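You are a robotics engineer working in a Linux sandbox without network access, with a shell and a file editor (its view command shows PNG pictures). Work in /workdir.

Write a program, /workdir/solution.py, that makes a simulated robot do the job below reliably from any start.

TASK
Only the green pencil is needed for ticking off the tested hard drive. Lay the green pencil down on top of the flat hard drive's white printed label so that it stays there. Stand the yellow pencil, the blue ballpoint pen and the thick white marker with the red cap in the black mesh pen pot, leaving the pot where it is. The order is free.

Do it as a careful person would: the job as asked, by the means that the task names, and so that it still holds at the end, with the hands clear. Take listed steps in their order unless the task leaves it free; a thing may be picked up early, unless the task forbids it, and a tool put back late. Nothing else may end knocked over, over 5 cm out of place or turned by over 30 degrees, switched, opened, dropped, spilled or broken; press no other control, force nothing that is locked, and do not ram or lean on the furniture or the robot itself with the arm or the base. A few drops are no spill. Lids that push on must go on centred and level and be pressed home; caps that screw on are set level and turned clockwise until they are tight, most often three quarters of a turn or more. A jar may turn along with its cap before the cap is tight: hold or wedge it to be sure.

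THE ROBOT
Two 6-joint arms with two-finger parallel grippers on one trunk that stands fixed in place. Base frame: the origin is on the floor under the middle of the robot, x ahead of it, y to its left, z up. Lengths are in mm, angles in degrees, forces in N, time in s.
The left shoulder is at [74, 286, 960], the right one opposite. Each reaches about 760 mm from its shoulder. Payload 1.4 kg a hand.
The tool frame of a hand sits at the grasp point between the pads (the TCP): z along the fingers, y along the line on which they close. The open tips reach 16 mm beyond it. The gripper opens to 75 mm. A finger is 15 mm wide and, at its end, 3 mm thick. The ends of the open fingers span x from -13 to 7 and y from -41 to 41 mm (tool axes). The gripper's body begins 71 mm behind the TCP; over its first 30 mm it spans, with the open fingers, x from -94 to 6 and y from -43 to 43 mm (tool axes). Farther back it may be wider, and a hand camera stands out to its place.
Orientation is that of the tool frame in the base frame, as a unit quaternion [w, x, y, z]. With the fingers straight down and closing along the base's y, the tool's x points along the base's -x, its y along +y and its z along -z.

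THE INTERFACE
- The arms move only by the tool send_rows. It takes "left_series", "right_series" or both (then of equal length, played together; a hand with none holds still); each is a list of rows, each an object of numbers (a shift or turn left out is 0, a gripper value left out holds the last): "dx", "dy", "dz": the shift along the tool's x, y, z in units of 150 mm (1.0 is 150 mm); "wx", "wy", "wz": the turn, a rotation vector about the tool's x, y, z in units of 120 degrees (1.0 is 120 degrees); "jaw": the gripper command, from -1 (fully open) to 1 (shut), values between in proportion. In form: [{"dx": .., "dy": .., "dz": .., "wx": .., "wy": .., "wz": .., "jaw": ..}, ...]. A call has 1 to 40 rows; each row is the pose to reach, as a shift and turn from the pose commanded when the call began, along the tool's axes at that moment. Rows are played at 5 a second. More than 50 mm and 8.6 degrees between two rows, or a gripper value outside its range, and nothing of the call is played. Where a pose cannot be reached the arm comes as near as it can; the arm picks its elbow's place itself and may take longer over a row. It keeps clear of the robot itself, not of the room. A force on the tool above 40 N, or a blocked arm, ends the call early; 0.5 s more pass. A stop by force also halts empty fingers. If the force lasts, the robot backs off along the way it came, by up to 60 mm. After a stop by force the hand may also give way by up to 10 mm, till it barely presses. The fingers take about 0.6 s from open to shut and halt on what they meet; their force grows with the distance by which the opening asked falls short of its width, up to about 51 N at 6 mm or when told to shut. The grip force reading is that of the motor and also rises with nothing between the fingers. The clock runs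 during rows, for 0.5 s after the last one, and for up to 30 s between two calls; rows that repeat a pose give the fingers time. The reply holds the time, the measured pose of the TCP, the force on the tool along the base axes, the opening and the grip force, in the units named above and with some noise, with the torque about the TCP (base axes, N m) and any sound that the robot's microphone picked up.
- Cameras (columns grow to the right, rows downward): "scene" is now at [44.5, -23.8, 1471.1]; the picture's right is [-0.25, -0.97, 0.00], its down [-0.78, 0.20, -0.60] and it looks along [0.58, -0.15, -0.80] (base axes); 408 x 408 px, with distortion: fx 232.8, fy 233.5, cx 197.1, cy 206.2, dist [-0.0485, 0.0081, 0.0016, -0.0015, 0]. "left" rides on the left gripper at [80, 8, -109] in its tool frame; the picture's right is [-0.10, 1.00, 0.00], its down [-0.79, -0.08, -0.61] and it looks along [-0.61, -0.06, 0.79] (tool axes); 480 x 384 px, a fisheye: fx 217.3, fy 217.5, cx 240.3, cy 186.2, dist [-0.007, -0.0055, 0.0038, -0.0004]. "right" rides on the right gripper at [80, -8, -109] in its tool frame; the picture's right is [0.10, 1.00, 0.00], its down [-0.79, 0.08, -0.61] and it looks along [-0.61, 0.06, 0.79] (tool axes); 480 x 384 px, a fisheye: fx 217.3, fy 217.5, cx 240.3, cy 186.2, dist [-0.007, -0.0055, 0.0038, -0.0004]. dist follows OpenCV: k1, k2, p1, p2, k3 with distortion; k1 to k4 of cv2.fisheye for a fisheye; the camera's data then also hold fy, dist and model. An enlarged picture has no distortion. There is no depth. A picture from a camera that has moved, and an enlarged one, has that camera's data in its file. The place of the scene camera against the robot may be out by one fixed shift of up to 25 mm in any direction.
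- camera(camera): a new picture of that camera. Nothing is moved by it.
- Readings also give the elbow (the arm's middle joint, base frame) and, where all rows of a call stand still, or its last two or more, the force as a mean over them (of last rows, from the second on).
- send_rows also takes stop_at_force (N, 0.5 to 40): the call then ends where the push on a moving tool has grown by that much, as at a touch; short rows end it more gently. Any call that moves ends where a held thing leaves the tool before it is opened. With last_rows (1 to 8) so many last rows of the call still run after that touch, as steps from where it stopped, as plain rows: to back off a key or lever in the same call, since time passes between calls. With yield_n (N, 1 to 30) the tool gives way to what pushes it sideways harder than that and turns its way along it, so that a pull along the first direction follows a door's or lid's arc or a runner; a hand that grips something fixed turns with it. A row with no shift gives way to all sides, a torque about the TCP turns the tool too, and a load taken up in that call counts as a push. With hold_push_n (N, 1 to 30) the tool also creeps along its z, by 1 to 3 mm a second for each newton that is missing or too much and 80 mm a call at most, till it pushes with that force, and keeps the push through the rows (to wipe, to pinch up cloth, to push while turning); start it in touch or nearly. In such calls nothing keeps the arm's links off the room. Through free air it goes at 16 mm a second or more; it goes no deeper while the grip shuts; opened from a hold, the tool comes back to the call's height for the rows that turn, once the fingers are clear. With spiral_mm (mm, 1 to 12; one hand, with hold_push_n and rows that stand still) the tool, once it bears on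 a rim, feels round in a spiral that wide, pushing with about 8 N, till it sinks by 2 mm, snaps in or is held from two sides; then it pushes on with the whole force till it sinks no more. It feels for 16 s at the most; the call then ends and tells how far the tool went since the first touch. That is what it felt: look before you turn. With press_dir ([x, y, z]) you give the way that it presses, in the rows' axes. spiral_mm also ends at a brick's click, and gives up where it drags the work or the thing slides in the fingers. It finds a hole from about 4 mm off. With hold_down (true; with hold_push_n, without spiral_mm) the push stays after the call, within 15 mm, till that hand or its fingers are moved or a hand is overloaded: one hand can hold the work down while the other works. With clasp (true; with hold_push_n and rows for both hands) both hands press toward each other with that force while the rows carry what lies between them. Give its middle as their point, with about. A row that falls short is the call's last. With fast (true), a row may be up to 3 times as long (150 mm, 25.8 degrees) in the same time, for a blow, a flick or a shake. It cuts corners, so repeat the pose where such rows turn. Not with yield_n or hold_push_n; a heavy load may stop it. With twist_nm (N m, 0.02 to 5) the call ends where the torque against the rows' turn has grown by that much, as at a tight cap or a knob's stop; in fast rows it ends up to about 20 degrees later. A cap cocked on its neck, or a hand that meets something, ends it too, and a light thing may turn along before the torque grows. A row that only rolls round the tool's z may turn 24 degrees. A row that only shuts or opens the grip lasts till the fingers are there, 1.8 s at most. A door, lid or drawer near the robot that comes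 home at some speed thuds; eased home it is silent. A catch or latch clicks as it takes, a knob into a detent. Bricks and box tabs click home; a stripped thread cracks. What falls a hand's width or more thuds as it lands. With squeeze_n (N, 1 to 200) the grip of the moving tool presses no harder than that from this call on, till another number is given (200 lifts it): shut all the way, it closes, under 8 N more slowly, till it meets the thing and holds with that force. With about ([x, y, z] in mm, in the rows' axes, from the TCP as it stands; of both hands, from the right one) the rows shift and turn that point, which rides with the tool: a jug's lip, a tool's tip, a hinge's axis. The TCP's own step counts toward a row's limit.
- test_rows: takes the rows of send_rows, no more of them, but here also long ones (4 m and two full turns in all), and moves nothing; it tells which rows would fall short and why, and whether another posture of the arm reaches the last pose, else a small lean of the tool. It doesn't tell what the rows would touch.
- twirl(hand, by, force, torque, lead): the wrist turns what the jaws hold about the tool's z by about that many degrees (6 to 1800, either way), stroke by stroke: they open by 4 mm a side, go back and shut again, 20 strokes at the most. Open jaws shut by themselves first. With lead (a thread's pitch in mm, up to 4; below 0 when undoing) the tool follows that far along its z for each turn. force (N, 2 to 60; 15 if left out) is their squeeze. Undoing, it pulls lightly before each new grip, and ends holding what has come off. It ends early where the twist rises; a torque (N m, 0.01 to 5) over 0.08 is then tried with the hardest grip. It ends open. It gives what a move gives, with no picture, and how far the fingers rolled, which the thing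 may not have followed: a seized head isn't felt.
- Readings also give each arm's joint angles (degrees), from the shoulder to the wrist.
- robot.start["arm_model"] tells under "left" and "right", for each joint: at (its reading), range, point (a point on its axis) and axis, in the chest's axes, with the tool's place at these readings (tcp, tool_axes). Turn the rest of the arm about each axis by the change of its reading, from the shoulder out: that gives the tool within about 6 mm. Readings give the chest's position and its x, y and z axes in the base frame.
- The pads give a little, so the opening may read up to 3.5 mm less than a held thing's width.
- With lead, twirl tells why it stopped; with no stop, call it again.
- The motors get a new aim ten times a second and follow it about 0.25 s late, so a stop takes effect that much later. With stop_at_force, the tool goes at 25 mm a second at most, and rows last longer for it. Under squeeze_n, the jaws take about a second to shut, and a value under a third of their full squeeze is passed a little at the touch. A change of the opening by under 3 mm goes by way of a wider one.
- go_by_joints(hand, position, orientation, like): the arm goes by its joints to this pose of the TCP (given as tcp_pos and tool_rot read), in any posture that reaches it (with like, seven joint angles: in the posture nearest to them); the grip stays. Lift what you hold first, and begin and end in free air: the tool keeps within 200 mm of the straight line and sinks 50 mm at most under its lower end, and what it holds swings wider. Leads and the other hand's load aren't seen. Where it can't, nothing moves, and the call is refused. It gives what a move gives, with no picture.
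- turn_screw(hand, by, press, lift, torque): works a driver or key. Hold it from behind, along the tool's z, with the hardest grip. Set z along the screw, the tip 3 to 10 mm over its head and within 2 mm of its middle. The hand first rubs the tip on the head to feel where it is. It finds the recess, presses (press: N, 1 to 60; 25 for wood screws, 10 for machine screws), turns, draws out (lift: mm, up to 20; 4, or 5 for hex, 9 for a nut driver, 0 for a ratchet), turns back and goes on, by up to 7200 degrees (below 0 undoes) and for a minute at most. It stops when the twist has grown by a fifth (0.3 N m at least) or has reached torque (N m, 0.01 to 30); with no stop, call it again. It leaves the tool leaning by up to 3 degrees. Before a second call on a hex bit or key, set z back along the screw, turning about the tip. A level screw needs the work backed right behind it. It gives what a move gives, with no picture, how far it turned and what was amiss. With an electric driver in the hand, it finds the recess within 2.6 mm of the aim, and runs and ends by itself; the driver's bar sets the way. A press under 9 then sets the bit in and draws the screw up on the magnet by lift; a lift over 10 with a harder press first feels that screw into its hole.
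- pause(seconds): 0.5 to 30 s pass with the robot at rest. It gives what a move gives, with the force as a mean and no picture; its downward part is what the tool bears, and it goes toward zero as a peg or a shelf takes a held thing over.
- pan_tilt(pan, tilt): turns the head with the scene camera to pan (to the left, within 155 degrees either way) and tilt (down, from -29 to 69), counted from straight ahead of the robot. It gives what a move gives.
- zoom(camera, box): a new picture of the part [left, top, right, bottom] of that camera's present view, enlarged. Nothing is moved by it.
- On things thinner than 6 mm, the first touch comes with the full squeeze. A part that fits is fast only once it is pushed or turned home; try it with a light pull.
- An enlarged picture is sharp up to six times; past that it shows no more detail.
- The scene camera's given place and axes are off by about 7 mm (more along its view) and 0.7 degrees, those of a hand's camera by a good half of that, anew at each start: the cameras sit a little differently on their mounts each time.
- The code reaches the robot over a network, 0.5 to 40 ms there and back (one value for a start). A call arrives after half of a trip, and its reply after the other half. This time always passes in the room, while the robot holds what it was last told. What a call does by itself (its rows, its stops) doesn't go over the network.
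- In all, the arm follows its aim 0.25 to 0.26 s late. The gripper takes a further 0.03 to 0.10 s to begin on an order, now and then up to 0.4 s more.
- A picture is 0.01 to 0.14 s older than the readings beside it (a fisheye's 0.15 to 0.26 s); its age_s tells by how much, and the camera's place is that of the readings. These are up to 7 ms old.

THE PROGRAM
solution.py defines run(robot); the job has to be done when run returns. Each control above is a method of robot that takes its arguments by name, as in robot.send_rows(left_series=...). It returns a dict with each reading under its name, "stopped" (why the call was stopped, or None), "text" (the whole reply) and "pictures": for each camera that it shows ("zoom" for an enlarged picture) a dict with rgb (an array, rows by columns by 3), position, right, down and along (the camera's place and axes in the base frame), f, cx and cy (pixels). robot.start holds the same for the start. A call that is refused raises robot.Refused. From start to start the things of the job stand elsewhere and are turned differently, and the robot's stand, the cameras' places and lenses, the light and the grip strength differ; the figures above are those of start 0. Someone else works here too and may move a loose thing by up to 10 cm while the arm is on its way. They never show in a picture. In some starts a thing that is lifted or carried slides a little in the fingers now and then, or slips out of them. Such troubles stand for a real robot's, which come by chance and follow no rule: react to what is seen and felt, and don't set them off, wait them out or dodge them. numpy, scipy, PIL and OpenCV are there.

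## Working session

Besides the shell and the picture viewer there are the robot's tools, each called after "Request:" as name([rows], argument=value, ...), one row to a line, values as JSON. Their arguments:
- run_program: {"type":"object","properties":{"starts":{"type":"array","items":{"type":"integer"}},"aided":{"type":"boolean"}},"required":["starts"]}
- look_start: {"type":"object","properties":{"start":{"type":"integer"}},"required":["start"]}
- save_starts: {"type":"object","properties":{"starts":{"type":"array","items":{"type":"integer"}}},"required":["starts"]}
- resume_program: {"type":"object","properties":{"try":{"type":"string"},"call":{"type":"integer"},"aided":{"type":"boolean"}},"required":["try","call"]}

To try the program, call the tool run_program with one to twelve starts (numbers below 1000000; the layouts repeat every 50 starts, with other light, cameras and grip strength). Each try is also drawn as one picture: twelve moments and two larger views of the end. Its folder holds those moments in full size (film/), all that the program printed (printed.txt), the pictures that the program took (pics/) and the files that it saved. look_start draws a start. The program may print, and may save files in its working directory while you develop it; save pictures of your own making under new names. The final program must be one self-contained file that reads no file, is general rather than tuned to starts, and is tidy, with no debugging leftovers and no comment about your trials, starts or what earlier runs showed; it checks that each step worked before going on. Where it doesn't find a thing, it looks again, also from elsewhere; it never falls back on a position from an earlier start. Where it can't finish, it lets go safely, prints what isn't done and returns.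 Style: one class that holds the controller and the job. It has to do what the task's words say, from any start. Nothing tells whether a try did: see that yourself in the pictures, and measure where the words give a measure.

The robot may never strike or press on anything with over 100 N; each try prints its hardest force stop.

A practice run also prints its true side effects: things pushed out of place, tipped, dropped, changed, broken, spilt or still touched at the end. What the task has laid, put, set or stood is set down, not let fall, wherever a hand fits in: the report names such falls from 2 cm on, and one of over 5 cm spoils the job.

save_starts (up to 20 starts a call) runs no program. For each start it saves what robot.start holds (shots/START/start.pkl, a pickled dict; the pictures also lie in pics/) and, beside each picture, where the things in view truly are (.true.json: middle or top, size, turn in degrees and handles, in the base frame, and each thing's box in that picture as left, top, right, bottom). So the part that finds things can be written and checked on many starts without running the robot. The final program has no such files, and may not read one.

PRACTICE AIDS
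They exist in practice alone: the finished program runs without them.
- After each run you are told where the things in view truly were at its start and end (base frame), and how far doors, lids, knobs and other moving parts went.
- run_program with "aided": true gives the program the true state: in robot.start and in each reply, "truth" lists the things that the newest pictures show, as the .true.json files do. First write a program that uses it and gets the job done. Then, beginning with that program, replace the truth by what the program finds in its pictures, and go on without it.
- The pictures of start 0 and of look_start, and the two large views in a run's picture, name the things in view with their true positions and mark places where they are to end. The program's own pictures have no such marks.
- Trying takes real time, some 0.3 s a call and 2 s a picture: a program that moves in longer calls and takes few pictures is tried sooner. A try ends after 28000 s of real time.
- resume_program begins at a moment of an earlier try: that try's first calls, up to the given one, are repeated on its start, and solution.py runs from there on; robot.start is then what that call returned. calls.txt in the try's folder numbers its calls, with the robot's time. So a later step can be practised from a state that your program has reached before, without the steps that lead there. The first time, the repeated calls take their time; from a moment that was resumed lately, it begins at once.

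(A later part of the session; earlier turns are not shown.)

View /workdir/view/m.png

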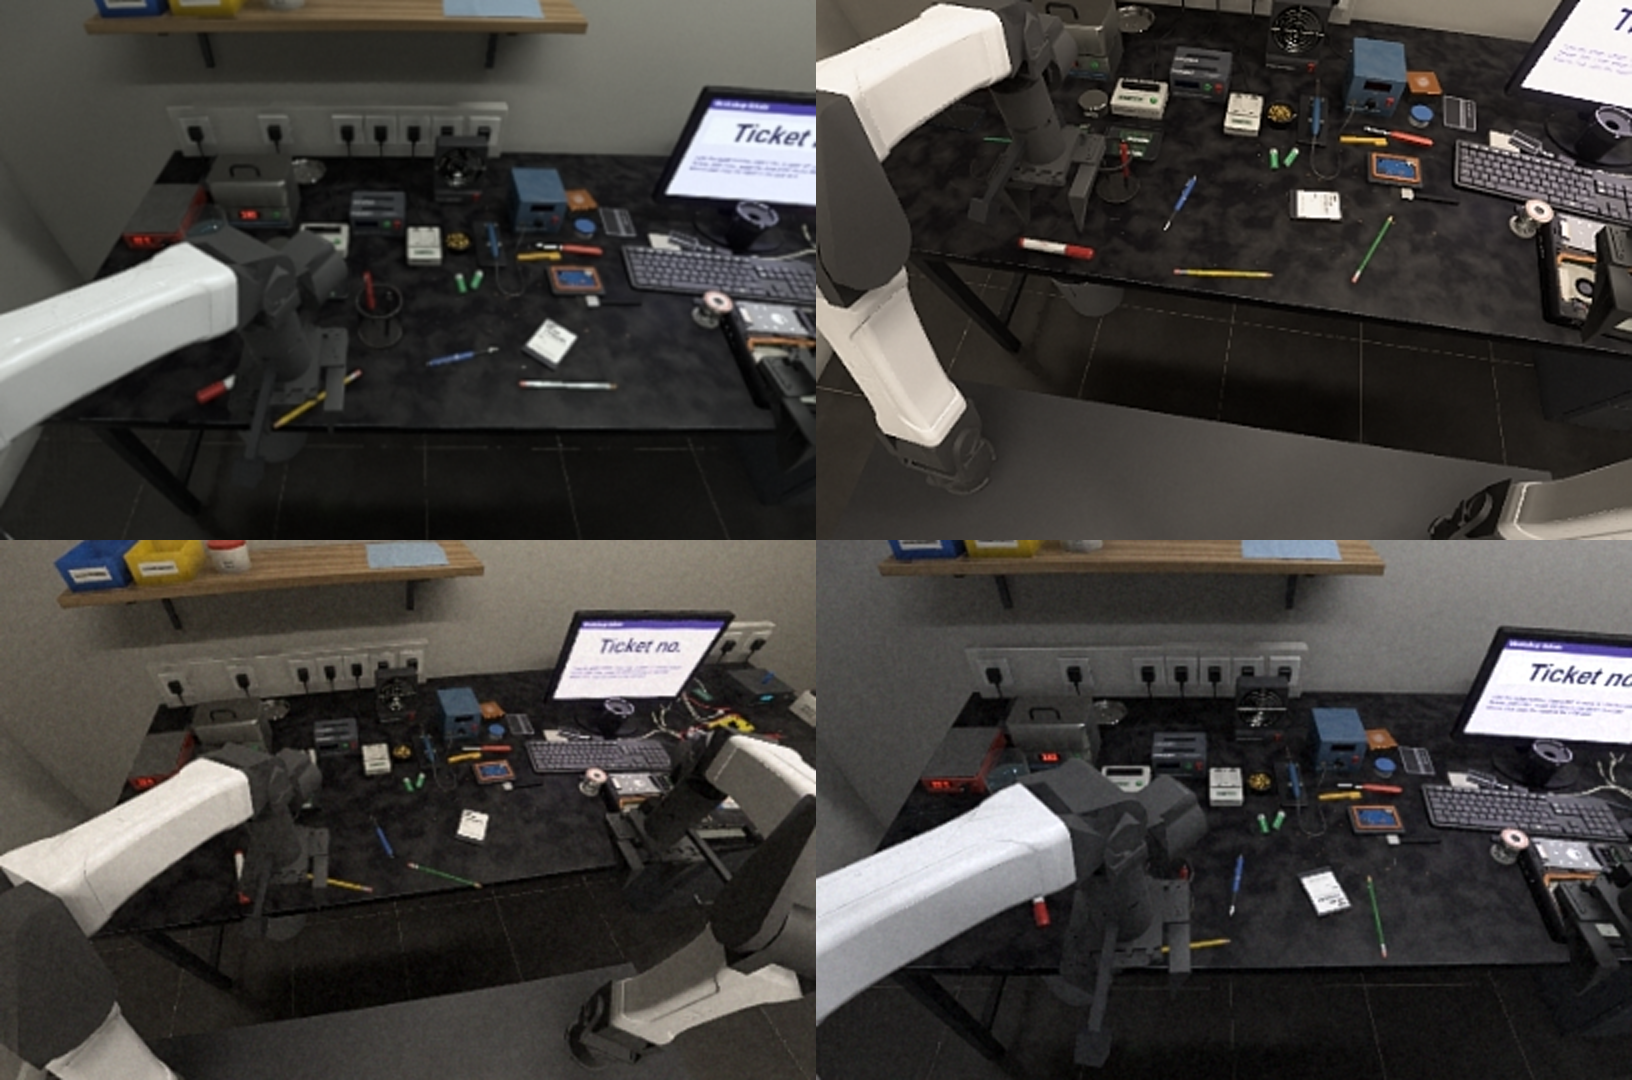

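View /workdir/view/r.png

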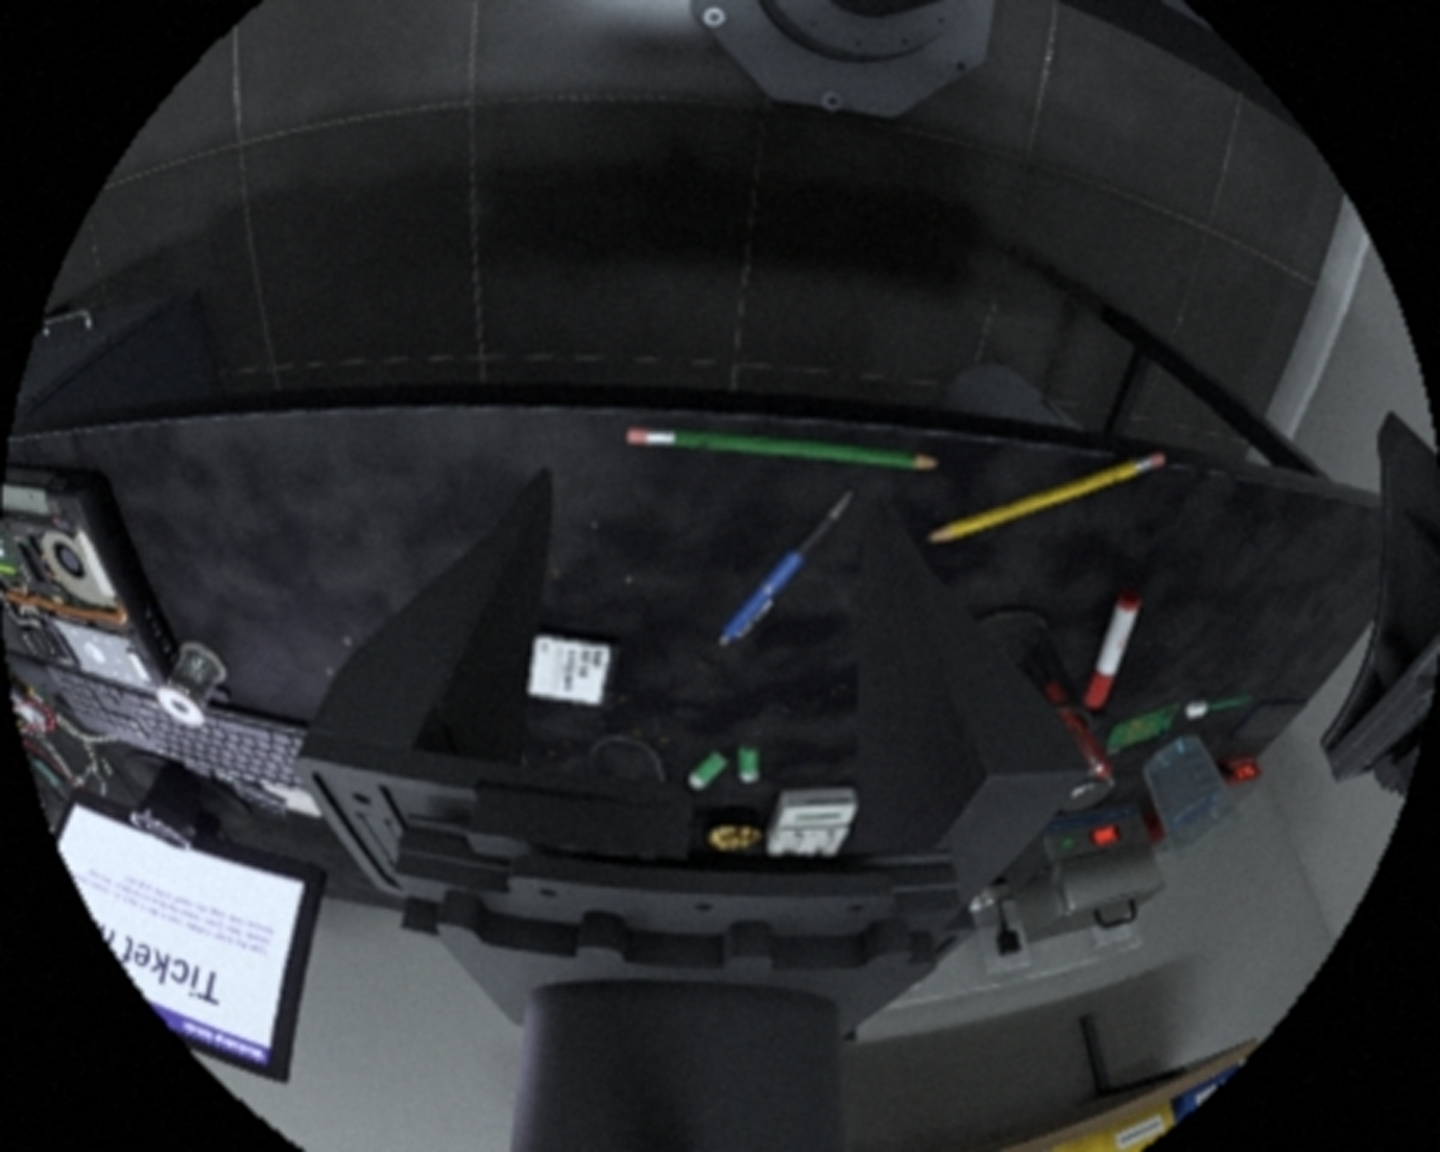

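```bash
cd /workdir; cat > dev/geo.py <<'E'
import numpy as np, cv2
from scipy.spatial.transform import Rotation as Rot
def cam_R(p): return np.array([p['right'],p['down'],p['along']],float).T
def project(p,P,R=None,C=None):
    R=cam_R(p) if R is None else R; C=np.asarray(p['position']) if C is None else C
    q=(np.asarray(P,float)-C)@R
    x,y,z=q[...,0],q[...,1],q[...,2]
    m=p.get('model'); d=p.get('dist')
    if m=='fisheye':
        r=np.hypot(x,y)+1e-9; th=np.arctan2(r,z); t2=th*th
        s=th*(1+t2*(d[0]+t2*(d[1]+t2*(d[2]+t2*d[3]))))/r
        u,v=x*s,y*s
    else:
        u,v=x/z,y/z
        if d is not None:
            r2=u*u+v*v; k=1+r2*(d[0]+r2*(d[1]+r2*d[4]))
            u,v=u*k+2*d[2]*u*v+d[3]*(r2+2*u*u), v*k+d[2]*(r2+2*v*v)+2*d[3]*u*v
    return np.stack([p['cx']+p['f']*u,p['cy']+p.get('fy',p['f'])*v],-1)
E
cat > dev/camerr.py <<'E'
import json,pickle,sys,numpy as np
sys.path.insert(0,'dev')
from geo import *
from scipy.optimize import least_squares
np.set_printoptions(precision=1,suppress=True,linewidth=200)
for s in range(12):
    d=pickle.load(open(f'shots/{s}/start.pkl','rb'))
    for c in ['scene','left','right']:
        p=d['pictures'][c]
        out=[]
        for t in json.load(open(f'shots/{s}/pics/000_{c}.true.json'))['things']:
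            if 'box' in t and t['name'] in('pencil','hard drive','marker pen','rechargeable cell'):
                b=t['box']; y=np.radians(t['yaw']); e=np.array([np.cos(y),np.sin(y),0])*t['size'][0]/2
                uv=project(p,[np.array(t['centre'])+e,np.array(t['centre'])-e]).mean(0)
                out.append(np.array([b[0]+b[2],b[1]+b[3]])/2-uv)
        print(s,c,' '.join(str(o) for o in out))
E
python3 dev/camerr.py
```

```text
0 scene [-4.6  0.7] [-4.2  0.5] [-3.7  0.7] [-3.7  0.7]
0 left [-12.4   7.1] [-12.8   8. ] [-7.4  2.8] [-9.5  1.2]
0 right [-9.9 -8. ] [ 3.5 -5.1] [ -9.9 -13.2] [ -7.9 -13.4] [ -5.7 -10.6] [-5.2 -9.5]
1 scene [-5.8  0.2] [-5.7 -0.3] [-6.1  1.3] [-8.   9.1]
1 left [-4.   3.6] [-7.1  3.8] [-3.8  1.1] [-2.3  2.7]
1 right [-15.9   1.1] [-15.2   2. ] [-15.4   2.1]
2 scene [3.5 0.8] [2.5 1.6] [7.9 2.9] [-5.6 10.3]
2 left [-5.8 -4.7] [-3.2 -5.5] [-7.8 -5.7]
2 right [-5.8  5.5] [-5.8  6.9]
3 scene [-3.9 -2.2] [-2.9 -3.1]
3 left [-2.3 -3.6] [-2.5 -1.9] [-2.7  3.1] [-1.7  4.7]
3 right [0.4 3.9] [10.2  4. ] [-0.1 -0.8] [ 1.6 -3.5]
4 scene [0.5 2. ] [0.8 1.8] [-1.8  0.7] [-10.4   4.9]
4 left [  3.  -18.5] [  3.6 -18.8] [ 10.1 -13.9] [ 18.  -15.2]
4 right [-33.3  -3.5] [-26.2   1.1] [-13.8   4.2] [-14.1   5.2]
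5 scene [-1.  -1.9] [-0.5 -1. ] [-0.  -1.9]
5 left [ 2.7 -7.3] [ 4.2 -6. ] [ 3.4 -6.6]
5 right [-7.3 -5. ] [-7.5 -5.7]
6 scene [0.3 6.9] [0.2 6.5] [-1.4  7.6] [ 6.6 11.6]
6 left [-4.5 -2.7] [-6.5 -1.5] [-1.8  1.8] [-3.5  2.2]
6 right [-27.7   7.5] [-23.9  11.4] [-13.7  10.9] [-13.8  11.7]
7 scene [1.4 1.6] [1.  1.3] [1.6 1.8] [1.5 2.8]
7 left [3.2 0.8] [4.4 0.7] [ -3.2 -16.1] [ 6.4 -7.2]
7 right [ 2.3 -5.4] [-19.4   2. ] [ 2.4 -7.6] [ 3.2 -7.6]
8 scene [ 2.1 -2.4]
8 left [-7.6 -3.5] [-10.   -3.7] [-8.4  2. ] [-28.6  -1.5]
8 right [11.4  1.4] [17.1  2.2] [16.8  5.3] [11.8  7.8]
9 scene [-2.5  1.9] [-1.9  1.7] [-1.8  4.8] [-1.9  2.5] [-2.   2.1]
9 left [  0.9 -11.1] [ -7.7 -15.1] [  1.4 -10.3] [ 0.1 -8.8]
9 right [-1.6 -8.2] [-4.5 -9.9] [-2.7 -5.9] [-3.  -4.1] [-4.5 -9.5] [-4.1 -9.9]
10 scene [-3.8 -3.4] [-3.6 -3.3] [-3.5 -3.5] [-2.  -3.6]
10 left [-2.4  4.2] [-1.7  3.7] [-2.4  2.1] [-0.  -9.3]
10 right [-4.5  4.2] [-4.5  3.8] [-5.2  5.6]
11 scene [-8.6 -1.5] [-8.2 -0.9] [-7.5 -1.6] [-7.7 -1.6]
11 left [ 3.  -1.9] [ 2.4 -0.3] [ 3.3 -0.4] [2.2 4.1]
11 right [ 16.  -20.9] [11.5 -9.7] [  1.1 -14.6] [  2.9 -18.7]
```

```bash
cd /workdir; cat > dev/kin.py <<'E'
import numpy as np, pickle
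from scipy.spatial.transform import Rotation as Rot
np.set_printoptions(precision=2,suppress=True,linewidth=200)
d=pickle.load(open('shots/0/start.pkl','rb'))
for h in ['left','right']:
    m=d['arm_model'][h]
    def fk(q):
        R=np.eye(3);t=np.zeros(3);pts=[]
        for i in range(7):
            a=np.array(m['axis'][i]);p=np.array(m['point'][i])
            pts.append((R@p+t,R@a))
            if not a.any(): continue
            r=Rot.from_rotvec(a/np.linalg.norm(a)*np.radians(q[i]-m['at'][i])).as_matrix()
            t=t+R@(p-r@p);R=R@r
        return R@np.array(m['tcp'])+t,R@np.array(m['tool_axes']).T,pts
    for q in ([0,0,0,90,0,90,0],[0,0,0,0,0,90,0],[20,10,0,100,30,110,30]):
        p,R,pts=fk(q);print(h,q,p);print(R)
        for a in pts:print('   ',a)
E
python3 dev/kin.py
cat > solution.py <<'E'
import numpy as np, pickle, cv2
from scipy.spatial.transform import Rotation as Rot
def quat(R):
    x,y,z,w=Rot.from_matrix(R).as_quat(); return [float(w),float(x),float(y),float(z)]
def pose(az,tilt,roll=0):
    R=np.diag([-1.,1,-1])
    return Rot.from_euler('z',az,degrees=True).as_matrix()@Rot.from_euler('y',-tilt,degrees=True).as_matrix()@R@Rot.from_euler('z',roll,degrees=True).as_matrix()
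def run(robot):
    n=[0]; keep={}
    def show(tag,r):
        print('##',tag,list(r.keys()),list(r.get('pictures',{}).keys())); print(r['text']); keep[tag]=r
    show('l',robot.go_by_joints(hand='left',position=[330,480,1000],orientation=quat(pose(30,0))))
    show('r',robot.go_by_joints(hand='right',position=[330,-480,1000],orientation=quat(pose(-30,0))))
    show('pt',robot.pan_tilt(pan=0,tilt=54))
    show('cam',robot.camera(camera='scene'))
    show('z1',robot.zoom(camera='scene',box=[100,130,300,280]))
    show('z2',robot.zoom(camera='scene',box=[150,160,218,228]))
    show('l2',robot.go_by_joints(hand='left',position=[430,130,1020],orientation=quat(pose(-30,70))))
    show('r2',robot.go_by_joints(hand='right',position=[350,-100,980],orientation=quat(pose(35,20))))
    show('rows',robot.send_rows(left_series=[{'jaw':0.7}]*2))
    show('cam2',robot.camera(camera='right'))
    show('z3',robot.zoom(camera='right',box=[160,100,320,260]))
    show('test',robot.test_rows(left_series=[{'dz':3}]))
    show('pause',robot.pause(seconds=0.5))
    pickle.dump(keep,open('keep.pkl','wb'))
E
```

```text
left [0, 0, 0, 90, 0, 90, 0] [565.36 299.94 280.04]
[[-0.  0.  1.]
 [ 0.  1. -0.]
 [-1.  0. -0.]]
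    (array([ 60. , 300. , -40.9]), array([ 0.,  0., -1.]))
    (array([ 79.94, 299.98,   0.  ]), array([0., 1., 0.]))
    (array([ 79.94, 299.98,   0.  ]), array([0., 0., 0.]))
    (array([ 80.06, 299.94, 264.  ]), array([0., 1., 0.]))
    (array([325.03, 299.94, 324.06]), array([ 0.,  1., -0.]))
    (array([399.07, 299.96, 363.58]), array([ 0., -0.,  1.]))
    (array([434.34, 299.96, 323.99]), array([-1.,  0.,  0.]))
left [0, 0, 0, 0, 0, 90, 0] [ 64.03 299.97 749.3 ]
[[ 1. -0.  0.]
 [ 0.  1. -0.]
 [-0.  0.  1.]]
    (array([ 60. , 300. , -40.9]), array([ 0.,  0., -1.]))
    (array([ 79.94, 299.98,   0.  ]), array([0., 1., 0.]))
    (array([ 79.94, 299.98,   0.  ]), array([0., 0., 0.]))
    (array([ 80.06, 299.94, 264.  ]), array([0., 1., 0.]))
    (array([ 20.01, 299.96, 508.97]), array([0., 1., 0.]))
    (array([-19.51, 299.98, 583.01]), array([-1., -0.,  0.]))
    (array([ 20.08, 299.98, 618.28]), array([-0.,  0., -1.]))
left [20, 10, 0, 100, 30, 110, 30] [486.12 183.41  25.93]
[[-0.68 -0.26  0.68]
 [-0.25  0.96  0.11]
 [-0.69 -0.09 -0.72]]
    (array([ 60. , 300. , -40.9]), array([ 0.,  0., -1.]))
    (array([ 78.73, 293.16,   0.  ]), array([0.34, 0.94, 0.  ]))
    (array([ 78.73, 293.16,   0.  ]), array([0., 0., 0.]))
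    (array([121.91, 277.4 , 259.97]), array([ 0.34,  0.94, -0.  ]))
    (array([357.52, 191.65, 232.62]), array([0.34, 0.94, 0.  ]))
    (array([430.7 , 165.03, 201.3 ]), array([ 0.72, -0.26,  0.64]))
    (array([426.34, 179.46, 150.47]), array([-0.68, -0.11,  0.72]))
right [0, 0, 0, 90, 0, 90, 0] [ 565.3  -300.01  279.99]
[[-0. -0.  1.]
 [ 0.  1.  0.]
 [-1.  0. -0.]]
    (array([  60. , -300. ,  -40.9]), array([0., 0., 1.]))
    (array([  80.01, -299.98,    0.  ]), array([-0.,  1.,  0.]))
    (array([  80.01, -299.98,    0.  ]), array([0., 0., 0.]))
    (array([  80.  , -300.02,  264.04]), array([-0.,  1.,  0.]))
    (array([ 325.01, -300.01,  324.01]), array([-0.,  1., -0.]))
    (array([ 399.02, -299.96,  363.45]), array([-0., -0., -1.]))
    (array([ 434.31, -299.95,  323.96]), array([ 1.,  0., -0.]))
right [0, 0, 0, 0, 0, 90, 0] [  64.05 -300.03  749.33]
[[ 1. -0.  0.]
 [ 0.  1. -0.]
 [-0.  0.  1.]]
    (array([  60. , -300. ,  -40.9]), array([0., 0., 1.]))
    (array([  80.01, -299.98,    0.  ]), array([-0.,  1.,  0.]))
    (array([  80.01, -299.98,    0.  ]), array([0., 0., 0.]))
    (array([  80.  , -300.02,  264.04]), array([-0.,  1.,  0.]))
    (array([  20.03, -300.02,  509.04]), array([-0.,  1.,  0.]))
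    (array([ -19.41, -299.98,  583.05]), array([ 1.,  0., -0.]))
    (array([  20.08, -299.97,  618.35]), array([ 0., -0.,  1.]))
right [20, 10, 0, 100, 30, 110, 30] [ 486.04 -183.48   25.92]
[[-0.68  0.26  0.68]
 [ 0.25  0.96 -0.11]
 [-0.69  0.09 -0.72]]
    (array([  60. , -300. ,  -40.9]), array([0., 0., 1.]))
    (array([  78.8 , -293.14,   -0.  ]), array([-0.34,  0.94,  0.  ]))
    (array([  78.8 , -293.14,   -0.  ]), array([0., 0., 0.]))
    (array([ 121.89, -277.49,  260.03]), array([-0.34,  0.94,  0.  ]))
    (array([ 357.5 , -191.72,  232.58]), array([-0.34,  0.94,  0.  ]))
    (array([ 430.58, -165.08,  201.25]), array([-0.72, -0.26, -0.64]))
    (array([ 426.32, -179.47,  150.45]), array([ 0.68, -0.11, -0.72]))
```

Request:
run_program(starts=[0], aided=true)

```text
start 0: the program ran to its end; ended at 9 s after 13 calls; force stops 0; side effects: none; picture: runs/004_start0/film.png
truly, at the start (base frame, mm): pencil middle [415.0, -151.0, 764.0], turned 88.0 degrees; hard drive middle [597.0, -298.0, 764.0], turned 80.0 degrees; pencil middle [433.0, 26.0, 764.0], turned -63.0 degrees; pot of pens top [571.0, 38.0, 764.0], turned 174.0 degrees; pen middle [505.0, -141.0, 765.0], turned 154.0 degrees; marker pen middle [580.0, 158.0, 769.0], turned 16.0 degrees; pen middle [558.0, 64.0, 835.0], turned -66.0 degrees; pen middle [582.0, 12.0, 835.0], turned 110.0 degrees; pen pot middle [571.0, 38.0, 809.0], turned 174.0 degrees; rechargeable cell middle [716.0, -136.0, 767.0], turned -82.0 degrees; rechargeable cell middle [728.0, -169.0, 767.0], turned -113.0 degrees
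truly, at the end (base frame, mm): pencil middle [415.0, -151.0, 764.0], turned 88.0 degrees; hard drive middle [597.0, -298.0, 764.0], turned 80.0 degrees; pencil middle [433.0, 26.0, 764.0], turned -63.0 degrees; pot of pens top [571.0, 38.0, 764.0], turned 174.0 degrees; pen middle [505.0, -141.0, 765.0], turned 154.0 degrees; marker pen middle [580.0, 158.0, 769.0], turned 16.0 degrees; pen middle [558.0, 64.0, 835.0], turned -66.0 degrees; pen middle [582.0, 12.0, 835.0], turned 110.0 degrees; pen pot middle [571.0, 38.0, 809.0], turned 174.0 degrees; memory module middle [696.0, 162.0, 765.0], turned -90.0 degrees; antistatic tray middle [715.0, 160.0, 767.0], turned -90.0 degrees; memory module middle [734.0, 156.0, 765.0], turned -90.0 degrees; green circuit board middle [716.0, 298.0, 765.0], turned -71.0 degrees; cleaning swab middle [685.0, 412.0, 763.0], turned -87.0 degrees; rechargeable cell middle [716.0, -136.0, 767.0], turned -82.0 degrees; memory test key middle [820.0, 134.0, 791.0], slid to -0.0 (shut 0.0, open 2.0)
truly, parts that move: battery lock slider slides from 0 (shut) to 3 (open) mm: 0 at the start, 0 to 0 on the way, 0 at the end; laptop fan wheel turns from 0 (shut) to 360 (open) degrees: 0 at the start, 0 to 0 on the way, 0 at the end; memory test key slides from 0 (shut) to 2 (open) mm: -0 at the start, -0 to -0 on the way, -0 at the end
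51, 0.208, 0.794, -0.148]
left_force: [2.7, 0.2, -0.8]
left_mean force: [1.6, -0.23, -0.45]
left_wrist_torque: [-0.02, -0.01, 0.01]
left_gripper_width: 10.9
left_grip_force: 0.1
left_joint angles: [21.7, -13.7, 0.0, 134.3, -10.1, 82.5, -2.4]
left_elbow: [21.0, 316.1, 1216.8]
right_tcp_pos: [350.8, -98.6, 978.6]
right_tool_rot: [0.163, -0.3, 0.938, 0.056]
right_force: [2.5, 1.6, -0.4]
right_mean force: [2.01, 0.81, 0.31]
right_wrist_torque: [0.04, 0.0, 0.06]
right_gripper_width: 74.9
right_grip_force: 0.0
right_joint angles: [34.5, 9.1, 0.0, 95.0, 56.1, 89.3, -0.8]
right_elbow: [111.2, -265.0, 1220.9]
left joints allow a turn about the tool's z of: [110.0, -120.0]
chest position: [0.1, -0.2, 960.0]
chest axes: [[1.0, 0.0, 0.0], [0.0, 1.0, 0.0], [0.0, 0.0, 1.0]]
head pan, tilt: [-0.1, 54.0]
## cam2 ['stopped', 'text', 'taken', 'truth', 'pictures'] ['right']
taken
## z3 ['stopped', 'text', '2.69 times; it has an f, cx and cy of its own', 'truth', 'pictures'] ['zoom']
2.69 times; it has an f, cx and cy of its own
## test ['stopped', 'text', 'left hand would fall short', 'truth', 'pictures'] []
left hand would fall short: row 1 (row 1: the arm is stretched; short by 91.0 mm and 0.0 degrees; no clear posture reaches the last pose from here)
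## pause ['stopped', 'text', 't', 'left_tcp_pos', 'left_tool_rot', 'left_force', 'left_mean force', 'left_wrist_torque', 'left_gripper_width', 'left_grip_force', 'left_joint angles', 'left_elbow', 'right_tcp_pos', 'right_tool_rot', 'right_force', 'right_mean force', 'right_wrist_torque', 'right_gripper_width', 'right_grip_force', 'right_joint angles', 'right_elbow', 'chest position', 'chest axes', 'head pan, tilt', 'truth', 'pictures'] []
t: 9.4
left_tcp_pos: [431.1, 130.9, 1018.2]
left_tool_rot: [0.551, 0.208, 0.794, -0.148]
left_force: [1.5, 0.1, -1.5]
left_mean force: [1.81, -0.19, -0.41]
left_wrist_torque: [-0.04, -0.01, 0.04]
left_gripper_width: 10.9
left_grip_force: 0.1
left_joint angles: [21.7, -13.7, 0.0, 134.3, -10.1, 82.5, -2.4]
left_elbow: [21.0, 316.1, 1216.8]
right_tcp_pos: [350.8, -98.6, 978.6]
right_tool_rot: [0.163, -0.3, 0.938, 0.056]
right_force: [1.4, 0.8, -0.3]
right_mean force: [2.09, 0.84, 0.34]
right_wrist_torque: [0.05, -0.03, 0.07]
right_gripper_width: 74.9
right_grip_force: 0.0
right_joint angles: [34.5, 9.1, 0.0, 95.0, 56.1, 89.3, -0.8]
right_elbow: [111.2, -265.0, 1220.9]
chest position: [0.1, -0.2, 960.0]
chest axes: [[1.0, 0.0, 0.0], [0.0, 1.0, 0.0], [0.0, 0.0, 1.0]]
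head pan, tilt: [-0.1, 54.0]
```

```bash
cd /workdir; ls -R runs/004_start0 | head -60; cat runs/004_start0/calls.txt; grep -E '^##|_pos|_rot|allow' runs/004_start0/printed.txt | cut -c1-420; cat runs/004_start0/pics/*zoom*.json
```

```text
runs/004_start0:
calls.txt
film
film.png
keep.pkl
pics
printed.txt
solution.py

runs/004_start0/film:
00_0s.png
01_0s.png
02_4s.png
03_4s.png
04_4s.png
05_4s.png
06_9s.png
07_9s.png
08_9s.png
09_9s.png
10_9s.png
11_9s.png

runs/004_start0/pics:
000_left.json
000_left.png
000_right.json
000_right.png
000_scene.json
000_scene.png
004_scene.json
004_scene.png
005_zoom.json
005_zoom.png
006_zoom.json
006_zoom.png
010_right.json
010_right.png
011_zoom.json
011_zoom.png
1 1.6 s go_by_joints
2 2.9 s go_by_joints
3 4.1 s pan_tilt
4 4.1 s camera
5 4.1 s zoom
6 4.1 s zoom
7 5.5 s go_by_joints
8 7.0 s go_by_joints
9 8.4 s send_rows
10 8.4 s camera
11 8.4 s zoom
12 8.4 s test_rows
13 9.4 s pause
## l ['stopped', 'text', 't', 'left_tcp_pos', 'left_tool_rot', 'left_force', 'left_wrist_torque', 'left_gripper_width', 'left_grip_force', 'left_joint angles', 'left_elbow', 'right_tcp_pos', 'right_tool_rot', 'right_force', 'right_wrist_torque', 'right_gripper_width', 'right_grip_force', 'right_joint angles', 'right_elbow', 'chest position', 'chest axes', 'head pan, tilt', 'truth', 'pictures'] []
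left_tcp_pos: [328.9, 480.5, 1000.8]
left_tool_rot: [0.003, -0.26, 0.966, 0.003]
right_tcp_pos: [330.4, -213.2, 955.1]
right_tool_rot: [-0.004, 0.001, 1.0, 0.002]
## r ['stopped', 'text', 't', 'left_tcp_pos', 'left_tool_rot', 'left_force', 'left_wrist_torque', 'left_gripper_width', 'left_grip_force', 'left_joint angles', 'left_elbow', 'right_tcp_pos', 'right_tool_rot', 'right_force', 'right_wrist_torque', 'right_gripper_width', 'right_grip_force', 'right_joint angles', 'right_elbow', 'chest position', 'chest axes', 'head pan, tilt', 'truth', 'pictures'] []
left_tcp_pos: [329.2, 480.4, 1000.6]
left_tool_rot: [0.004, -0.26, 0.966, 0.003]
right_tcp_pos: [328.9, -479.3, 1000.0]
right_tool_rot: [0.001, 0.261, 0.965, -0.004]
## pt ['stopped', 'text', 't', 'left_tcp_pos', 'left_tool_rot', 'left_force', 'left_wrist_torque', 'left_gripper_width', 'left_grip_force', 'left_joint angles', 'left_elbow', 'right_tcp_pos', 'right_tool_rot', 'right_force', 'right_wrist_torque', 'right_gripper_width', 'right_grip_force', 'right_joint angles', 'right_elbow', 'chest position', 'chest axes', 'head pan, tilt', 'truth', 'pictures'] []
left_tcp_pos: [329.1, 480.7, 1000.7]
left_tool_rot: [0.004, -0.26, 0.966, 0.003]
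right_tcp_pos: [328.7, -479.8, 1000.0]
right_tool_rot: [0.001, 0.261, 0.965, -0.005]
## cam ['stopped', 'text', 'taken', 'truth', 'pictures'] ['scene']
## z1 ['stopped', 'text', '2.01 times; it has an f, cx and cy of its own', 'truth', 'pictures'] ['zoom']
## z2 ['stopped', 'text', '5.98 times; it has an f, cx and cy of its own', 'truth', 'pictures'] ['zoom']
## l2 ['stopped', 'text', 't', 'left_tcp_pos', 'left_tool_rot', 'left_force', 'left_wrist_torque', 'left_gripper_width', 'left_grip_force', 'left_joint angles', 'left_elbow', 'right_tcp_pos', 'right_tool_rot', 'right_force', 'right_wrist_torque', 'right_gripper_width', 'right_grip_force', 'right_joint angles', 'right_elbow', 'chest position', 'chest axes', 'head pan, tilt', 'truth', 'pictures'] []
left_tcp_pos: [431.7, 131.6, 1017.7]
left_tool_rot: [0.551, 0.206, 0.795, -0.147]
right_tcp_pos: [328.7, -479.8, 1000.0]
right_tool_rot: [0.001, 0.261, 0.965, -0.005]
## r2 ['stopped', 'text', 't', 'left_tcp_pos', 'left_tool_rot', 'left_force', 'left_wrist_torque', 'left_gripper_width', 'left_grip_force', 'left_joint angles', 'left_elbow', 'right_tcp_pos', 'right_tool_rot', 'right_force', 'right_wrist_torque', 'right_gripper_width', 'right_grip_force', 'right_joint angles', 'right_elbow', 'chest position', 'chest axes', 'head pan, tilt', 'truth', 'pictures'] []
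left_tcp_pos: [431.4, 131.3, 1017.5]
left_tool_rot: [0.551, 0.207, 0.795, -0.148]
right_tcp_pos: [350.9, -98.7, 978.5]
right_tool_rot: [0.163, -0.3, 0.938, 0.056]
## rows ['stopped', 'text', 't', 'left_tcp_pos', 'left_tool_rot', 'left_force', 'left_mean force', 'left_wrist_torque', 'left_gripper_width', 'left_grip_force', 'left_joint angles', 'left_elbow', 'right_tcp_pos', 'right_tool_rot', 'right_force', 'right_mean force', 'right_wrist_torque', 'right_gripper_width', 'right_grip_force', 'right_joint angles', 'right_elbow', "left joints allow a turn about the tool's z of", 'c
left_tcp_pos: [431.3, 131.1, 1017.8]
left_tool_rot: [0.551, 0.208, 0.794, -0.148]
right_tcp_pos: [350.8, -98.6, 978.6]
right_tool_rot: [0.163, -0.3, 0.938, 0.056]
left joints allow a turn about the tool's z of: [110.0, -120.0]
## cam2 ['stopped', 'text', 'taken', 'truth', 'pictures'] ['right']
## z3 ['stopped', 'text', '2.69 times; it has an f, cx and cy of its own', 'truth', 'pictures'] ['zoom']
## test ['stopped', 'text', 'left hand would fall short', 'truth', 'pictures'] []
## pause ['stopped', 'text', 't', 'left_tcp_pos', 'left_tool_rot', 'left_force', 'left_mean force', 'left_wrist_torque', 'left_gripper_width', 'left_grip_force', 'left_joint angles', 'left_elbow', 'right_tcp_pos', 'right_tool_rot', 'right_force', 'right_mean force', 'right_wrist_torque', 'right_gripper_width', 'right_grip_force', 'right_joint angles', 'right_elbow', 'chest position', 'chest axes', 'head pan, tilt', '
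left_tcp_pos: [431.1, 130.9, 1018.2]
left_tool_rot: [0.551, 0.208, 0.794, -0.148]
right_tcp_pos: [350.8, -98.6, 978.6]
right_tool_rot: [0.163, -0.3, 0.938, 0.056]
{"position": [46.7, -0.2, 1470.1], "right": [-0.0017, -1.0, 0.0], "down": [-0.8089, 0.0014, -0.588], "along": [0.588, -0.001, -0.8089], "f": 467.8, "cx": 197.4, "cy": 206.8, "age_s": 0.026}{"position": [46.7, -0.2, 1470.1], "right": [-0.0017, -1.0, 0.0], "down": [-0.8089, 0.0014, -0.588], "along": [0.588, -0.001, -0.8089], "f": 1391.3, "cx": 282.4, "cy": 277.3, "age_s": 0.046}{"position": [263.5, -171.0, 1054.6], "right": [-0.6541, 0.756, -0.0263], "down": [0.3922, 0.3685, 0.8428], "along": [0.6468, 0.541, -0.5375], "f": 585.0, "cx": 240.9, "cy": 260.3, "age_s": 0.201}
```

View /workdir/runs/004_start0/film.png

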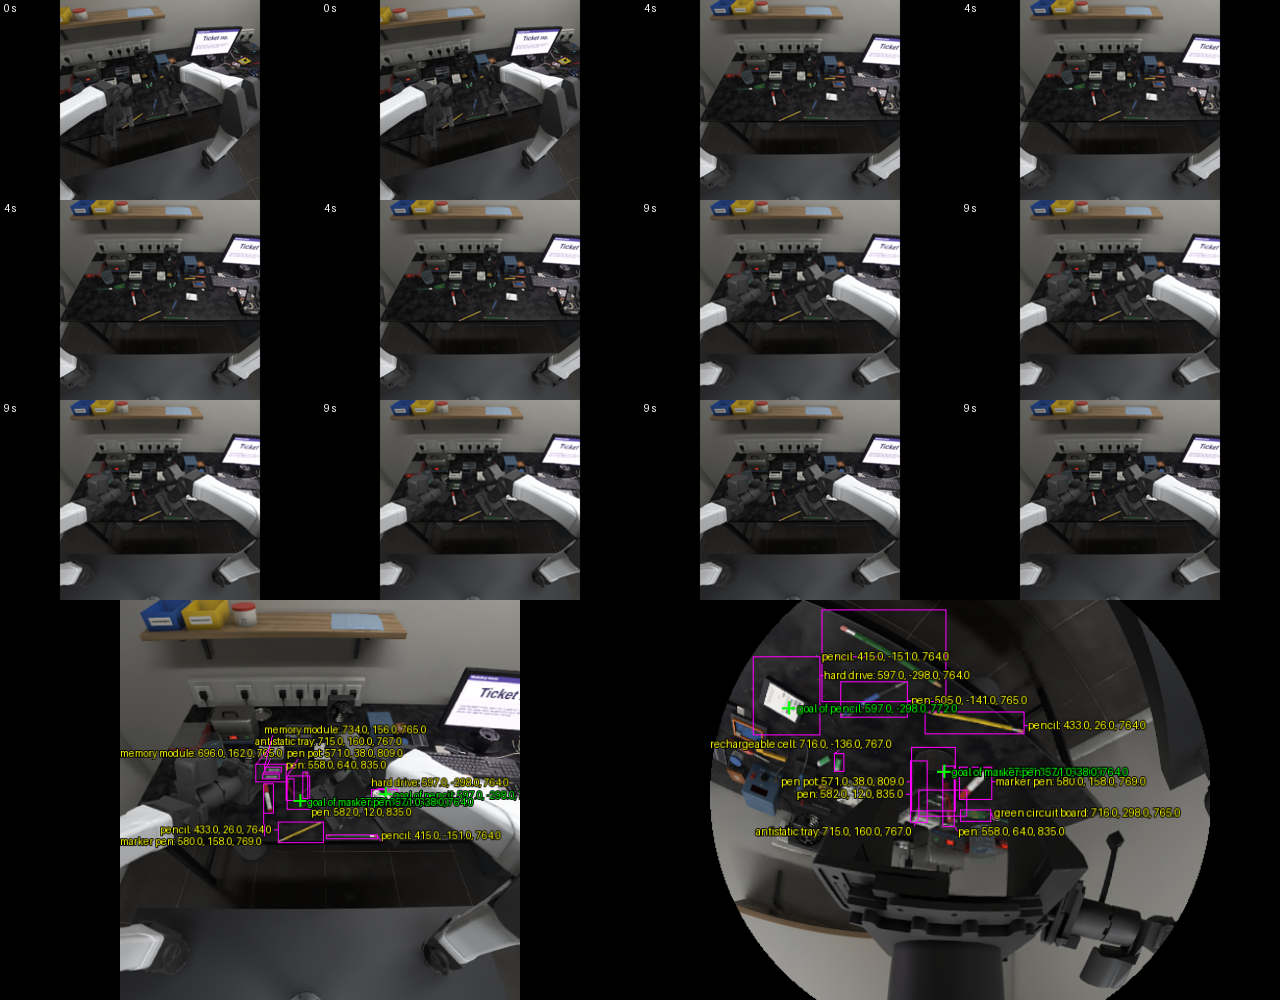

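```bash
cd /workdir; python3 - <<'E'
import cv2,numpy as np
p='runs/004_start0/pics/'
ims=[cv2.imread(p+n) for n in ['005_zoom.png','006_zoom.png','010_right.png','011_zoom.png']]
print([i.shape for i in ims])
g=lambda i:(255*(i/255.)**0.6).astype(np.uint8)
ims=[cv2.resize(g(i),(800,int(800*i.shape[0]/i.shape[1])),interpolation=cv2.INTER_CUBIC) for i in ims]
pad=lambda i,h:np.vstack([i,np.zeros((h-i.shape[0],800,3),np.uint8)])
cv2.imwrite('view/a.png',np.vstack([np.hstack([pad(ims[0],800),pad(ims[1],800)]),np.hstack([pad(ims[2],800),pad(ims[3],800)])]))
E
```

```text
[(408, 408, 3), (408, 408, 3), (384, 480, 3), (480, 480, 3)]
```

View /workdir/view/a.png

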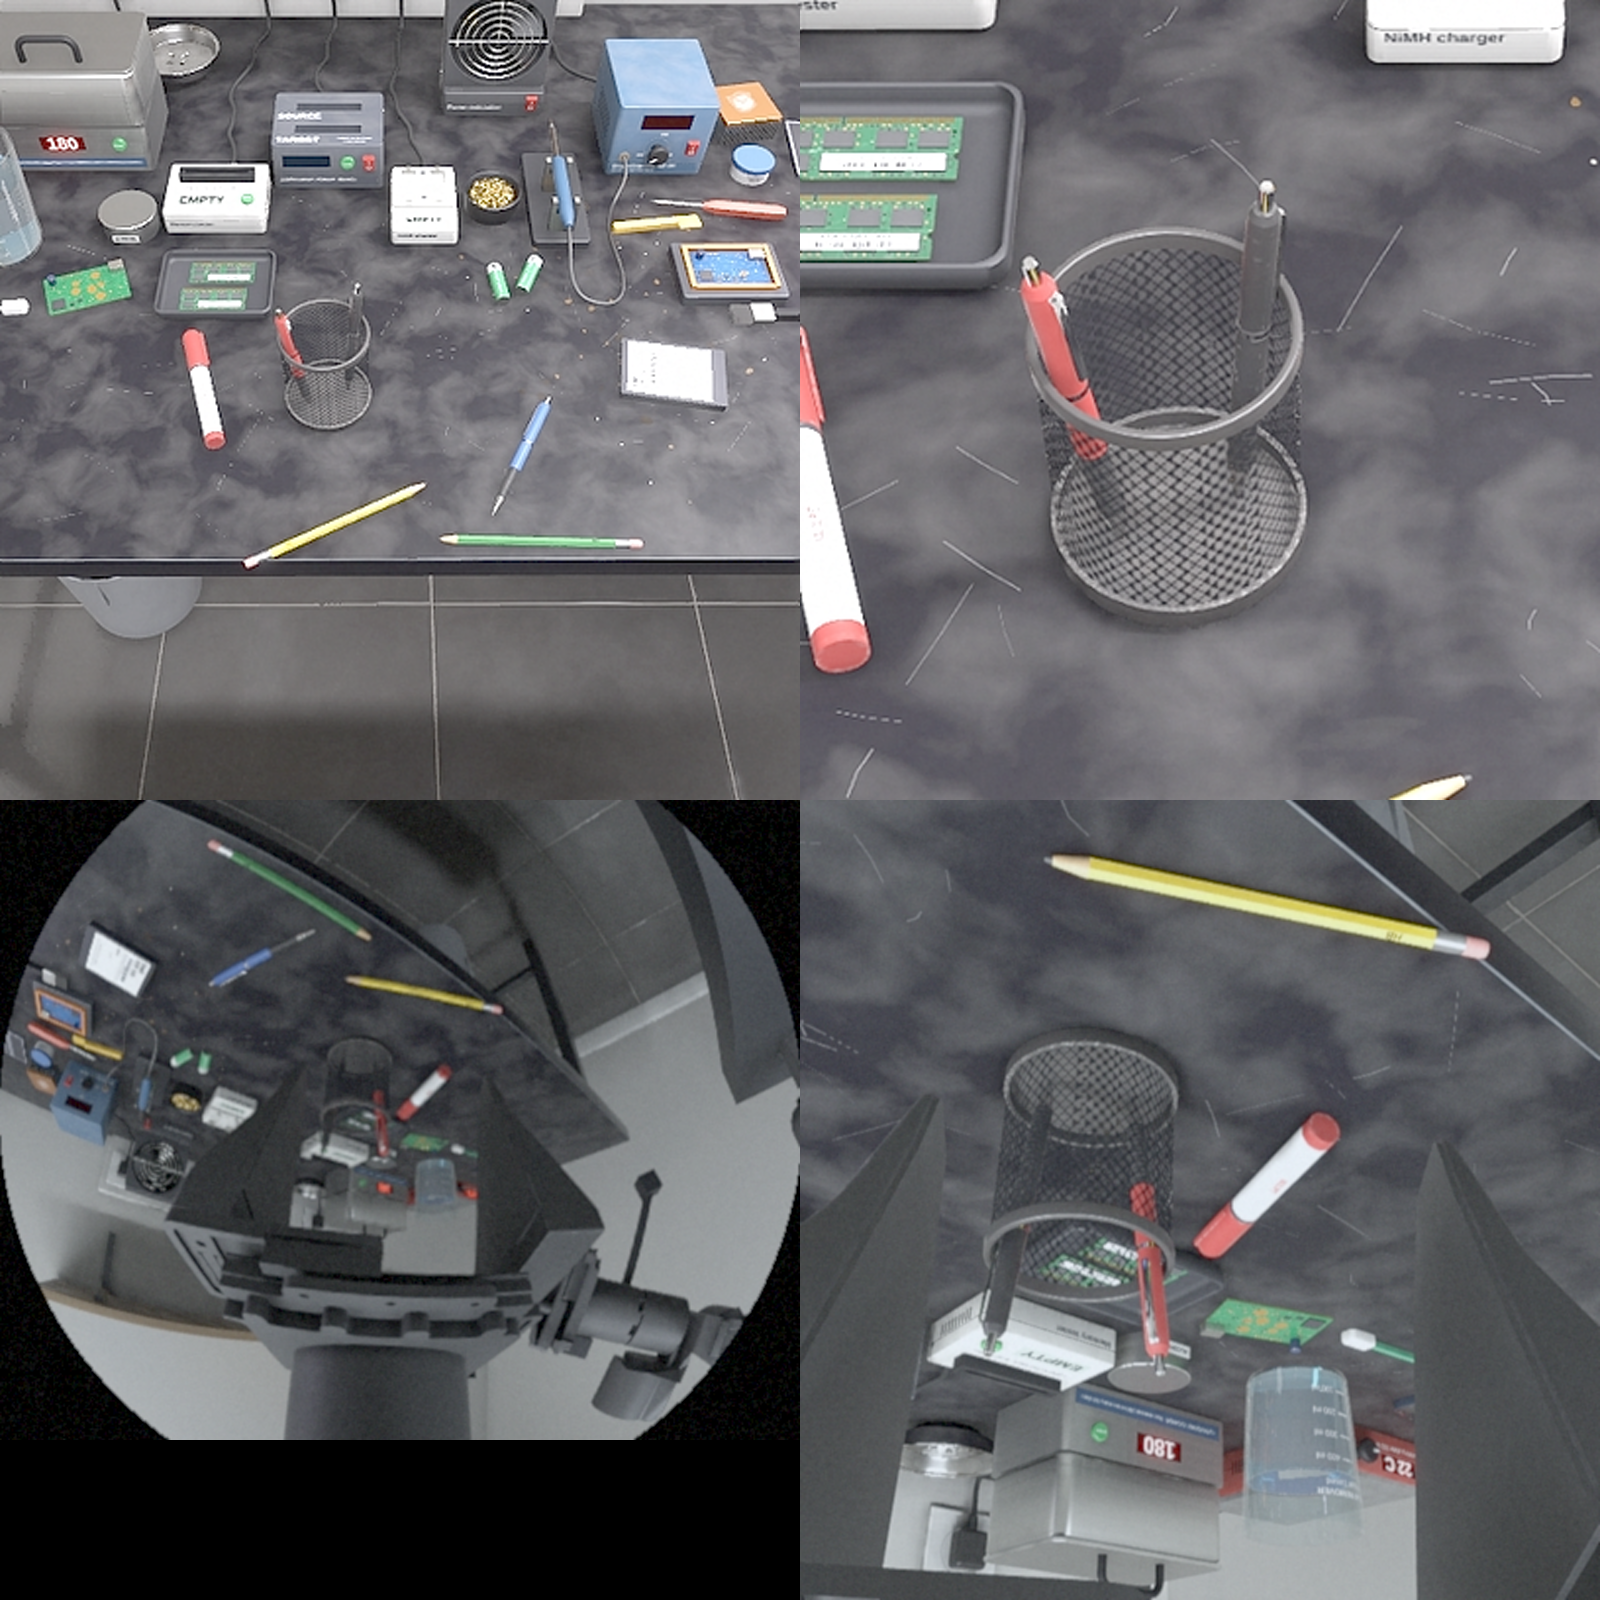

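```bash
cd /workdir
cat > solution.py <<'E'
import numpy as np, pickle, cv2
from scipy.spatial.transform import Rotation as Rot
def quat(R):
    x,y,z,w=Rot.from_matrix(R).as_quat(); return [float(w),float(x),float(y),float(z)]
def pose(az,tilt,roll=0,side=0):
    R=np.diag([-1.,1,-1])
    return Rot.from_euler('z',az,degrees=True).as_matrix()@Rot.from_euler('y',-tilt,degrees=True).as_matrix()@R@Rot.from_euler('x',side,degrees=True).as_matrix()@Rot.from_euler('z',roll,degrees=True).as_matrix()
def px(p,P):
    q=(np.array(P,float)-p['position'])@np.array([p['right'],p['down'],p['along']]).T
    return np.array([p['cx']+p['f']*q[0]/q[2],p['cy']+p['f']*q[1]/q[2]])
def run(robot):
    keep={'start':robot.start}
    def zoom(tag,P,k):
        c=px(sc,P); h=204/k
        keep[tag]=robot.zoom(camera='scene',box=[float(v) for v in (c[0]-h,c[1]-h,c[0]+h,c[1]+h)])
    robot.go_by_joints(hand='left',position=[330,480,1000],orientation=quat(pose(30,0)))
    robot.go_by_joints(hand='right',position=[330,-480,1000],orientation=quat(pose(-30,0)))
    robot.pan_tilt(pan=0,tilt=54)
    keep['scene']=robot.camera(camera='scene'); sc=keep['scene']['pictures']['scene']
    for i,(x,y) in enumerate([(x,y) for x in (460,680) for y in (-330,-110,110,330)]):
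        zoom(f'tile{i}',[x,y,760],4.5)
    views=[('left',[450,150,860],pose(-20,0)),('left',[450,150,810],pose(-20,0)),('left',[450,150,810],pose(-20,0,80)),('left',[450,150,810],pose(-20,0,-80,-15)),('left',[450,150,810],pose(-20,30)),('left',[450,150,960],pose(-20,0)),('left',[330,480,1000],pose(30,0)),
           ('right',[450,-250,860],pose(8,0)),('right',[450,-250,810],pose(8,0)),('right',[450,-250,810],pose(8,0,80,15)),('right',[450,-250,810],pose(8,0,-80)),('right',[600,-250,810],pose(8,35)),('right',[480,-120,960],pose(25,20)),('right',[330,-480,1000],pose(-30,0))]
    for i,(h,p,R) in enumerate(views):
        keep[f'pose{i}']=robot.go_by_joints(hand=h,position=p,orientation=quat(R))
        keep[f'pose{i}']=robot.pause(seconds=0.5)
        if p[2]<1000:
            keep[f'view{i}']=robot.camera(camera=h)
            keep[f'zview{i}']=robot.zoom(camera=h,box=[60,10,420,300])
            print(keep[f'zview{i}']['text'],{k:v for k,v in keep[f'zview{i}']['pictures']['zoom'].items() if k in('f','cx','cy')},keep[f'zview{i}']['pictures']['zoom']['rgb'].shape)
    robot.pan_tilt(pan=0,tilt=10)
    keep['scene2']=robot.camera(camera='scene'); sc=keep['scene2']['pictures']['scene']
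    for i,(roll,jaw) in enumerate([(0,-1),(90,-1),(90,0.3),(-90,0.7)]):
        robot.go_by_joints(hand='left',position=[480,0,1380],orientation=quat(pose(-88,90,roll,0)))
        keep[f'gp{i}']=robot.send_rows(left_series=[{'jaw':jaw}]*4)
        zoom(f'g{i}',[480,90,1380],2)
        keep[f'gc{i}']=robot.camera(camera='left')
    pickle.dump(keep,open('keep.pkl','wb'))
E
```

```text
(no output)
```

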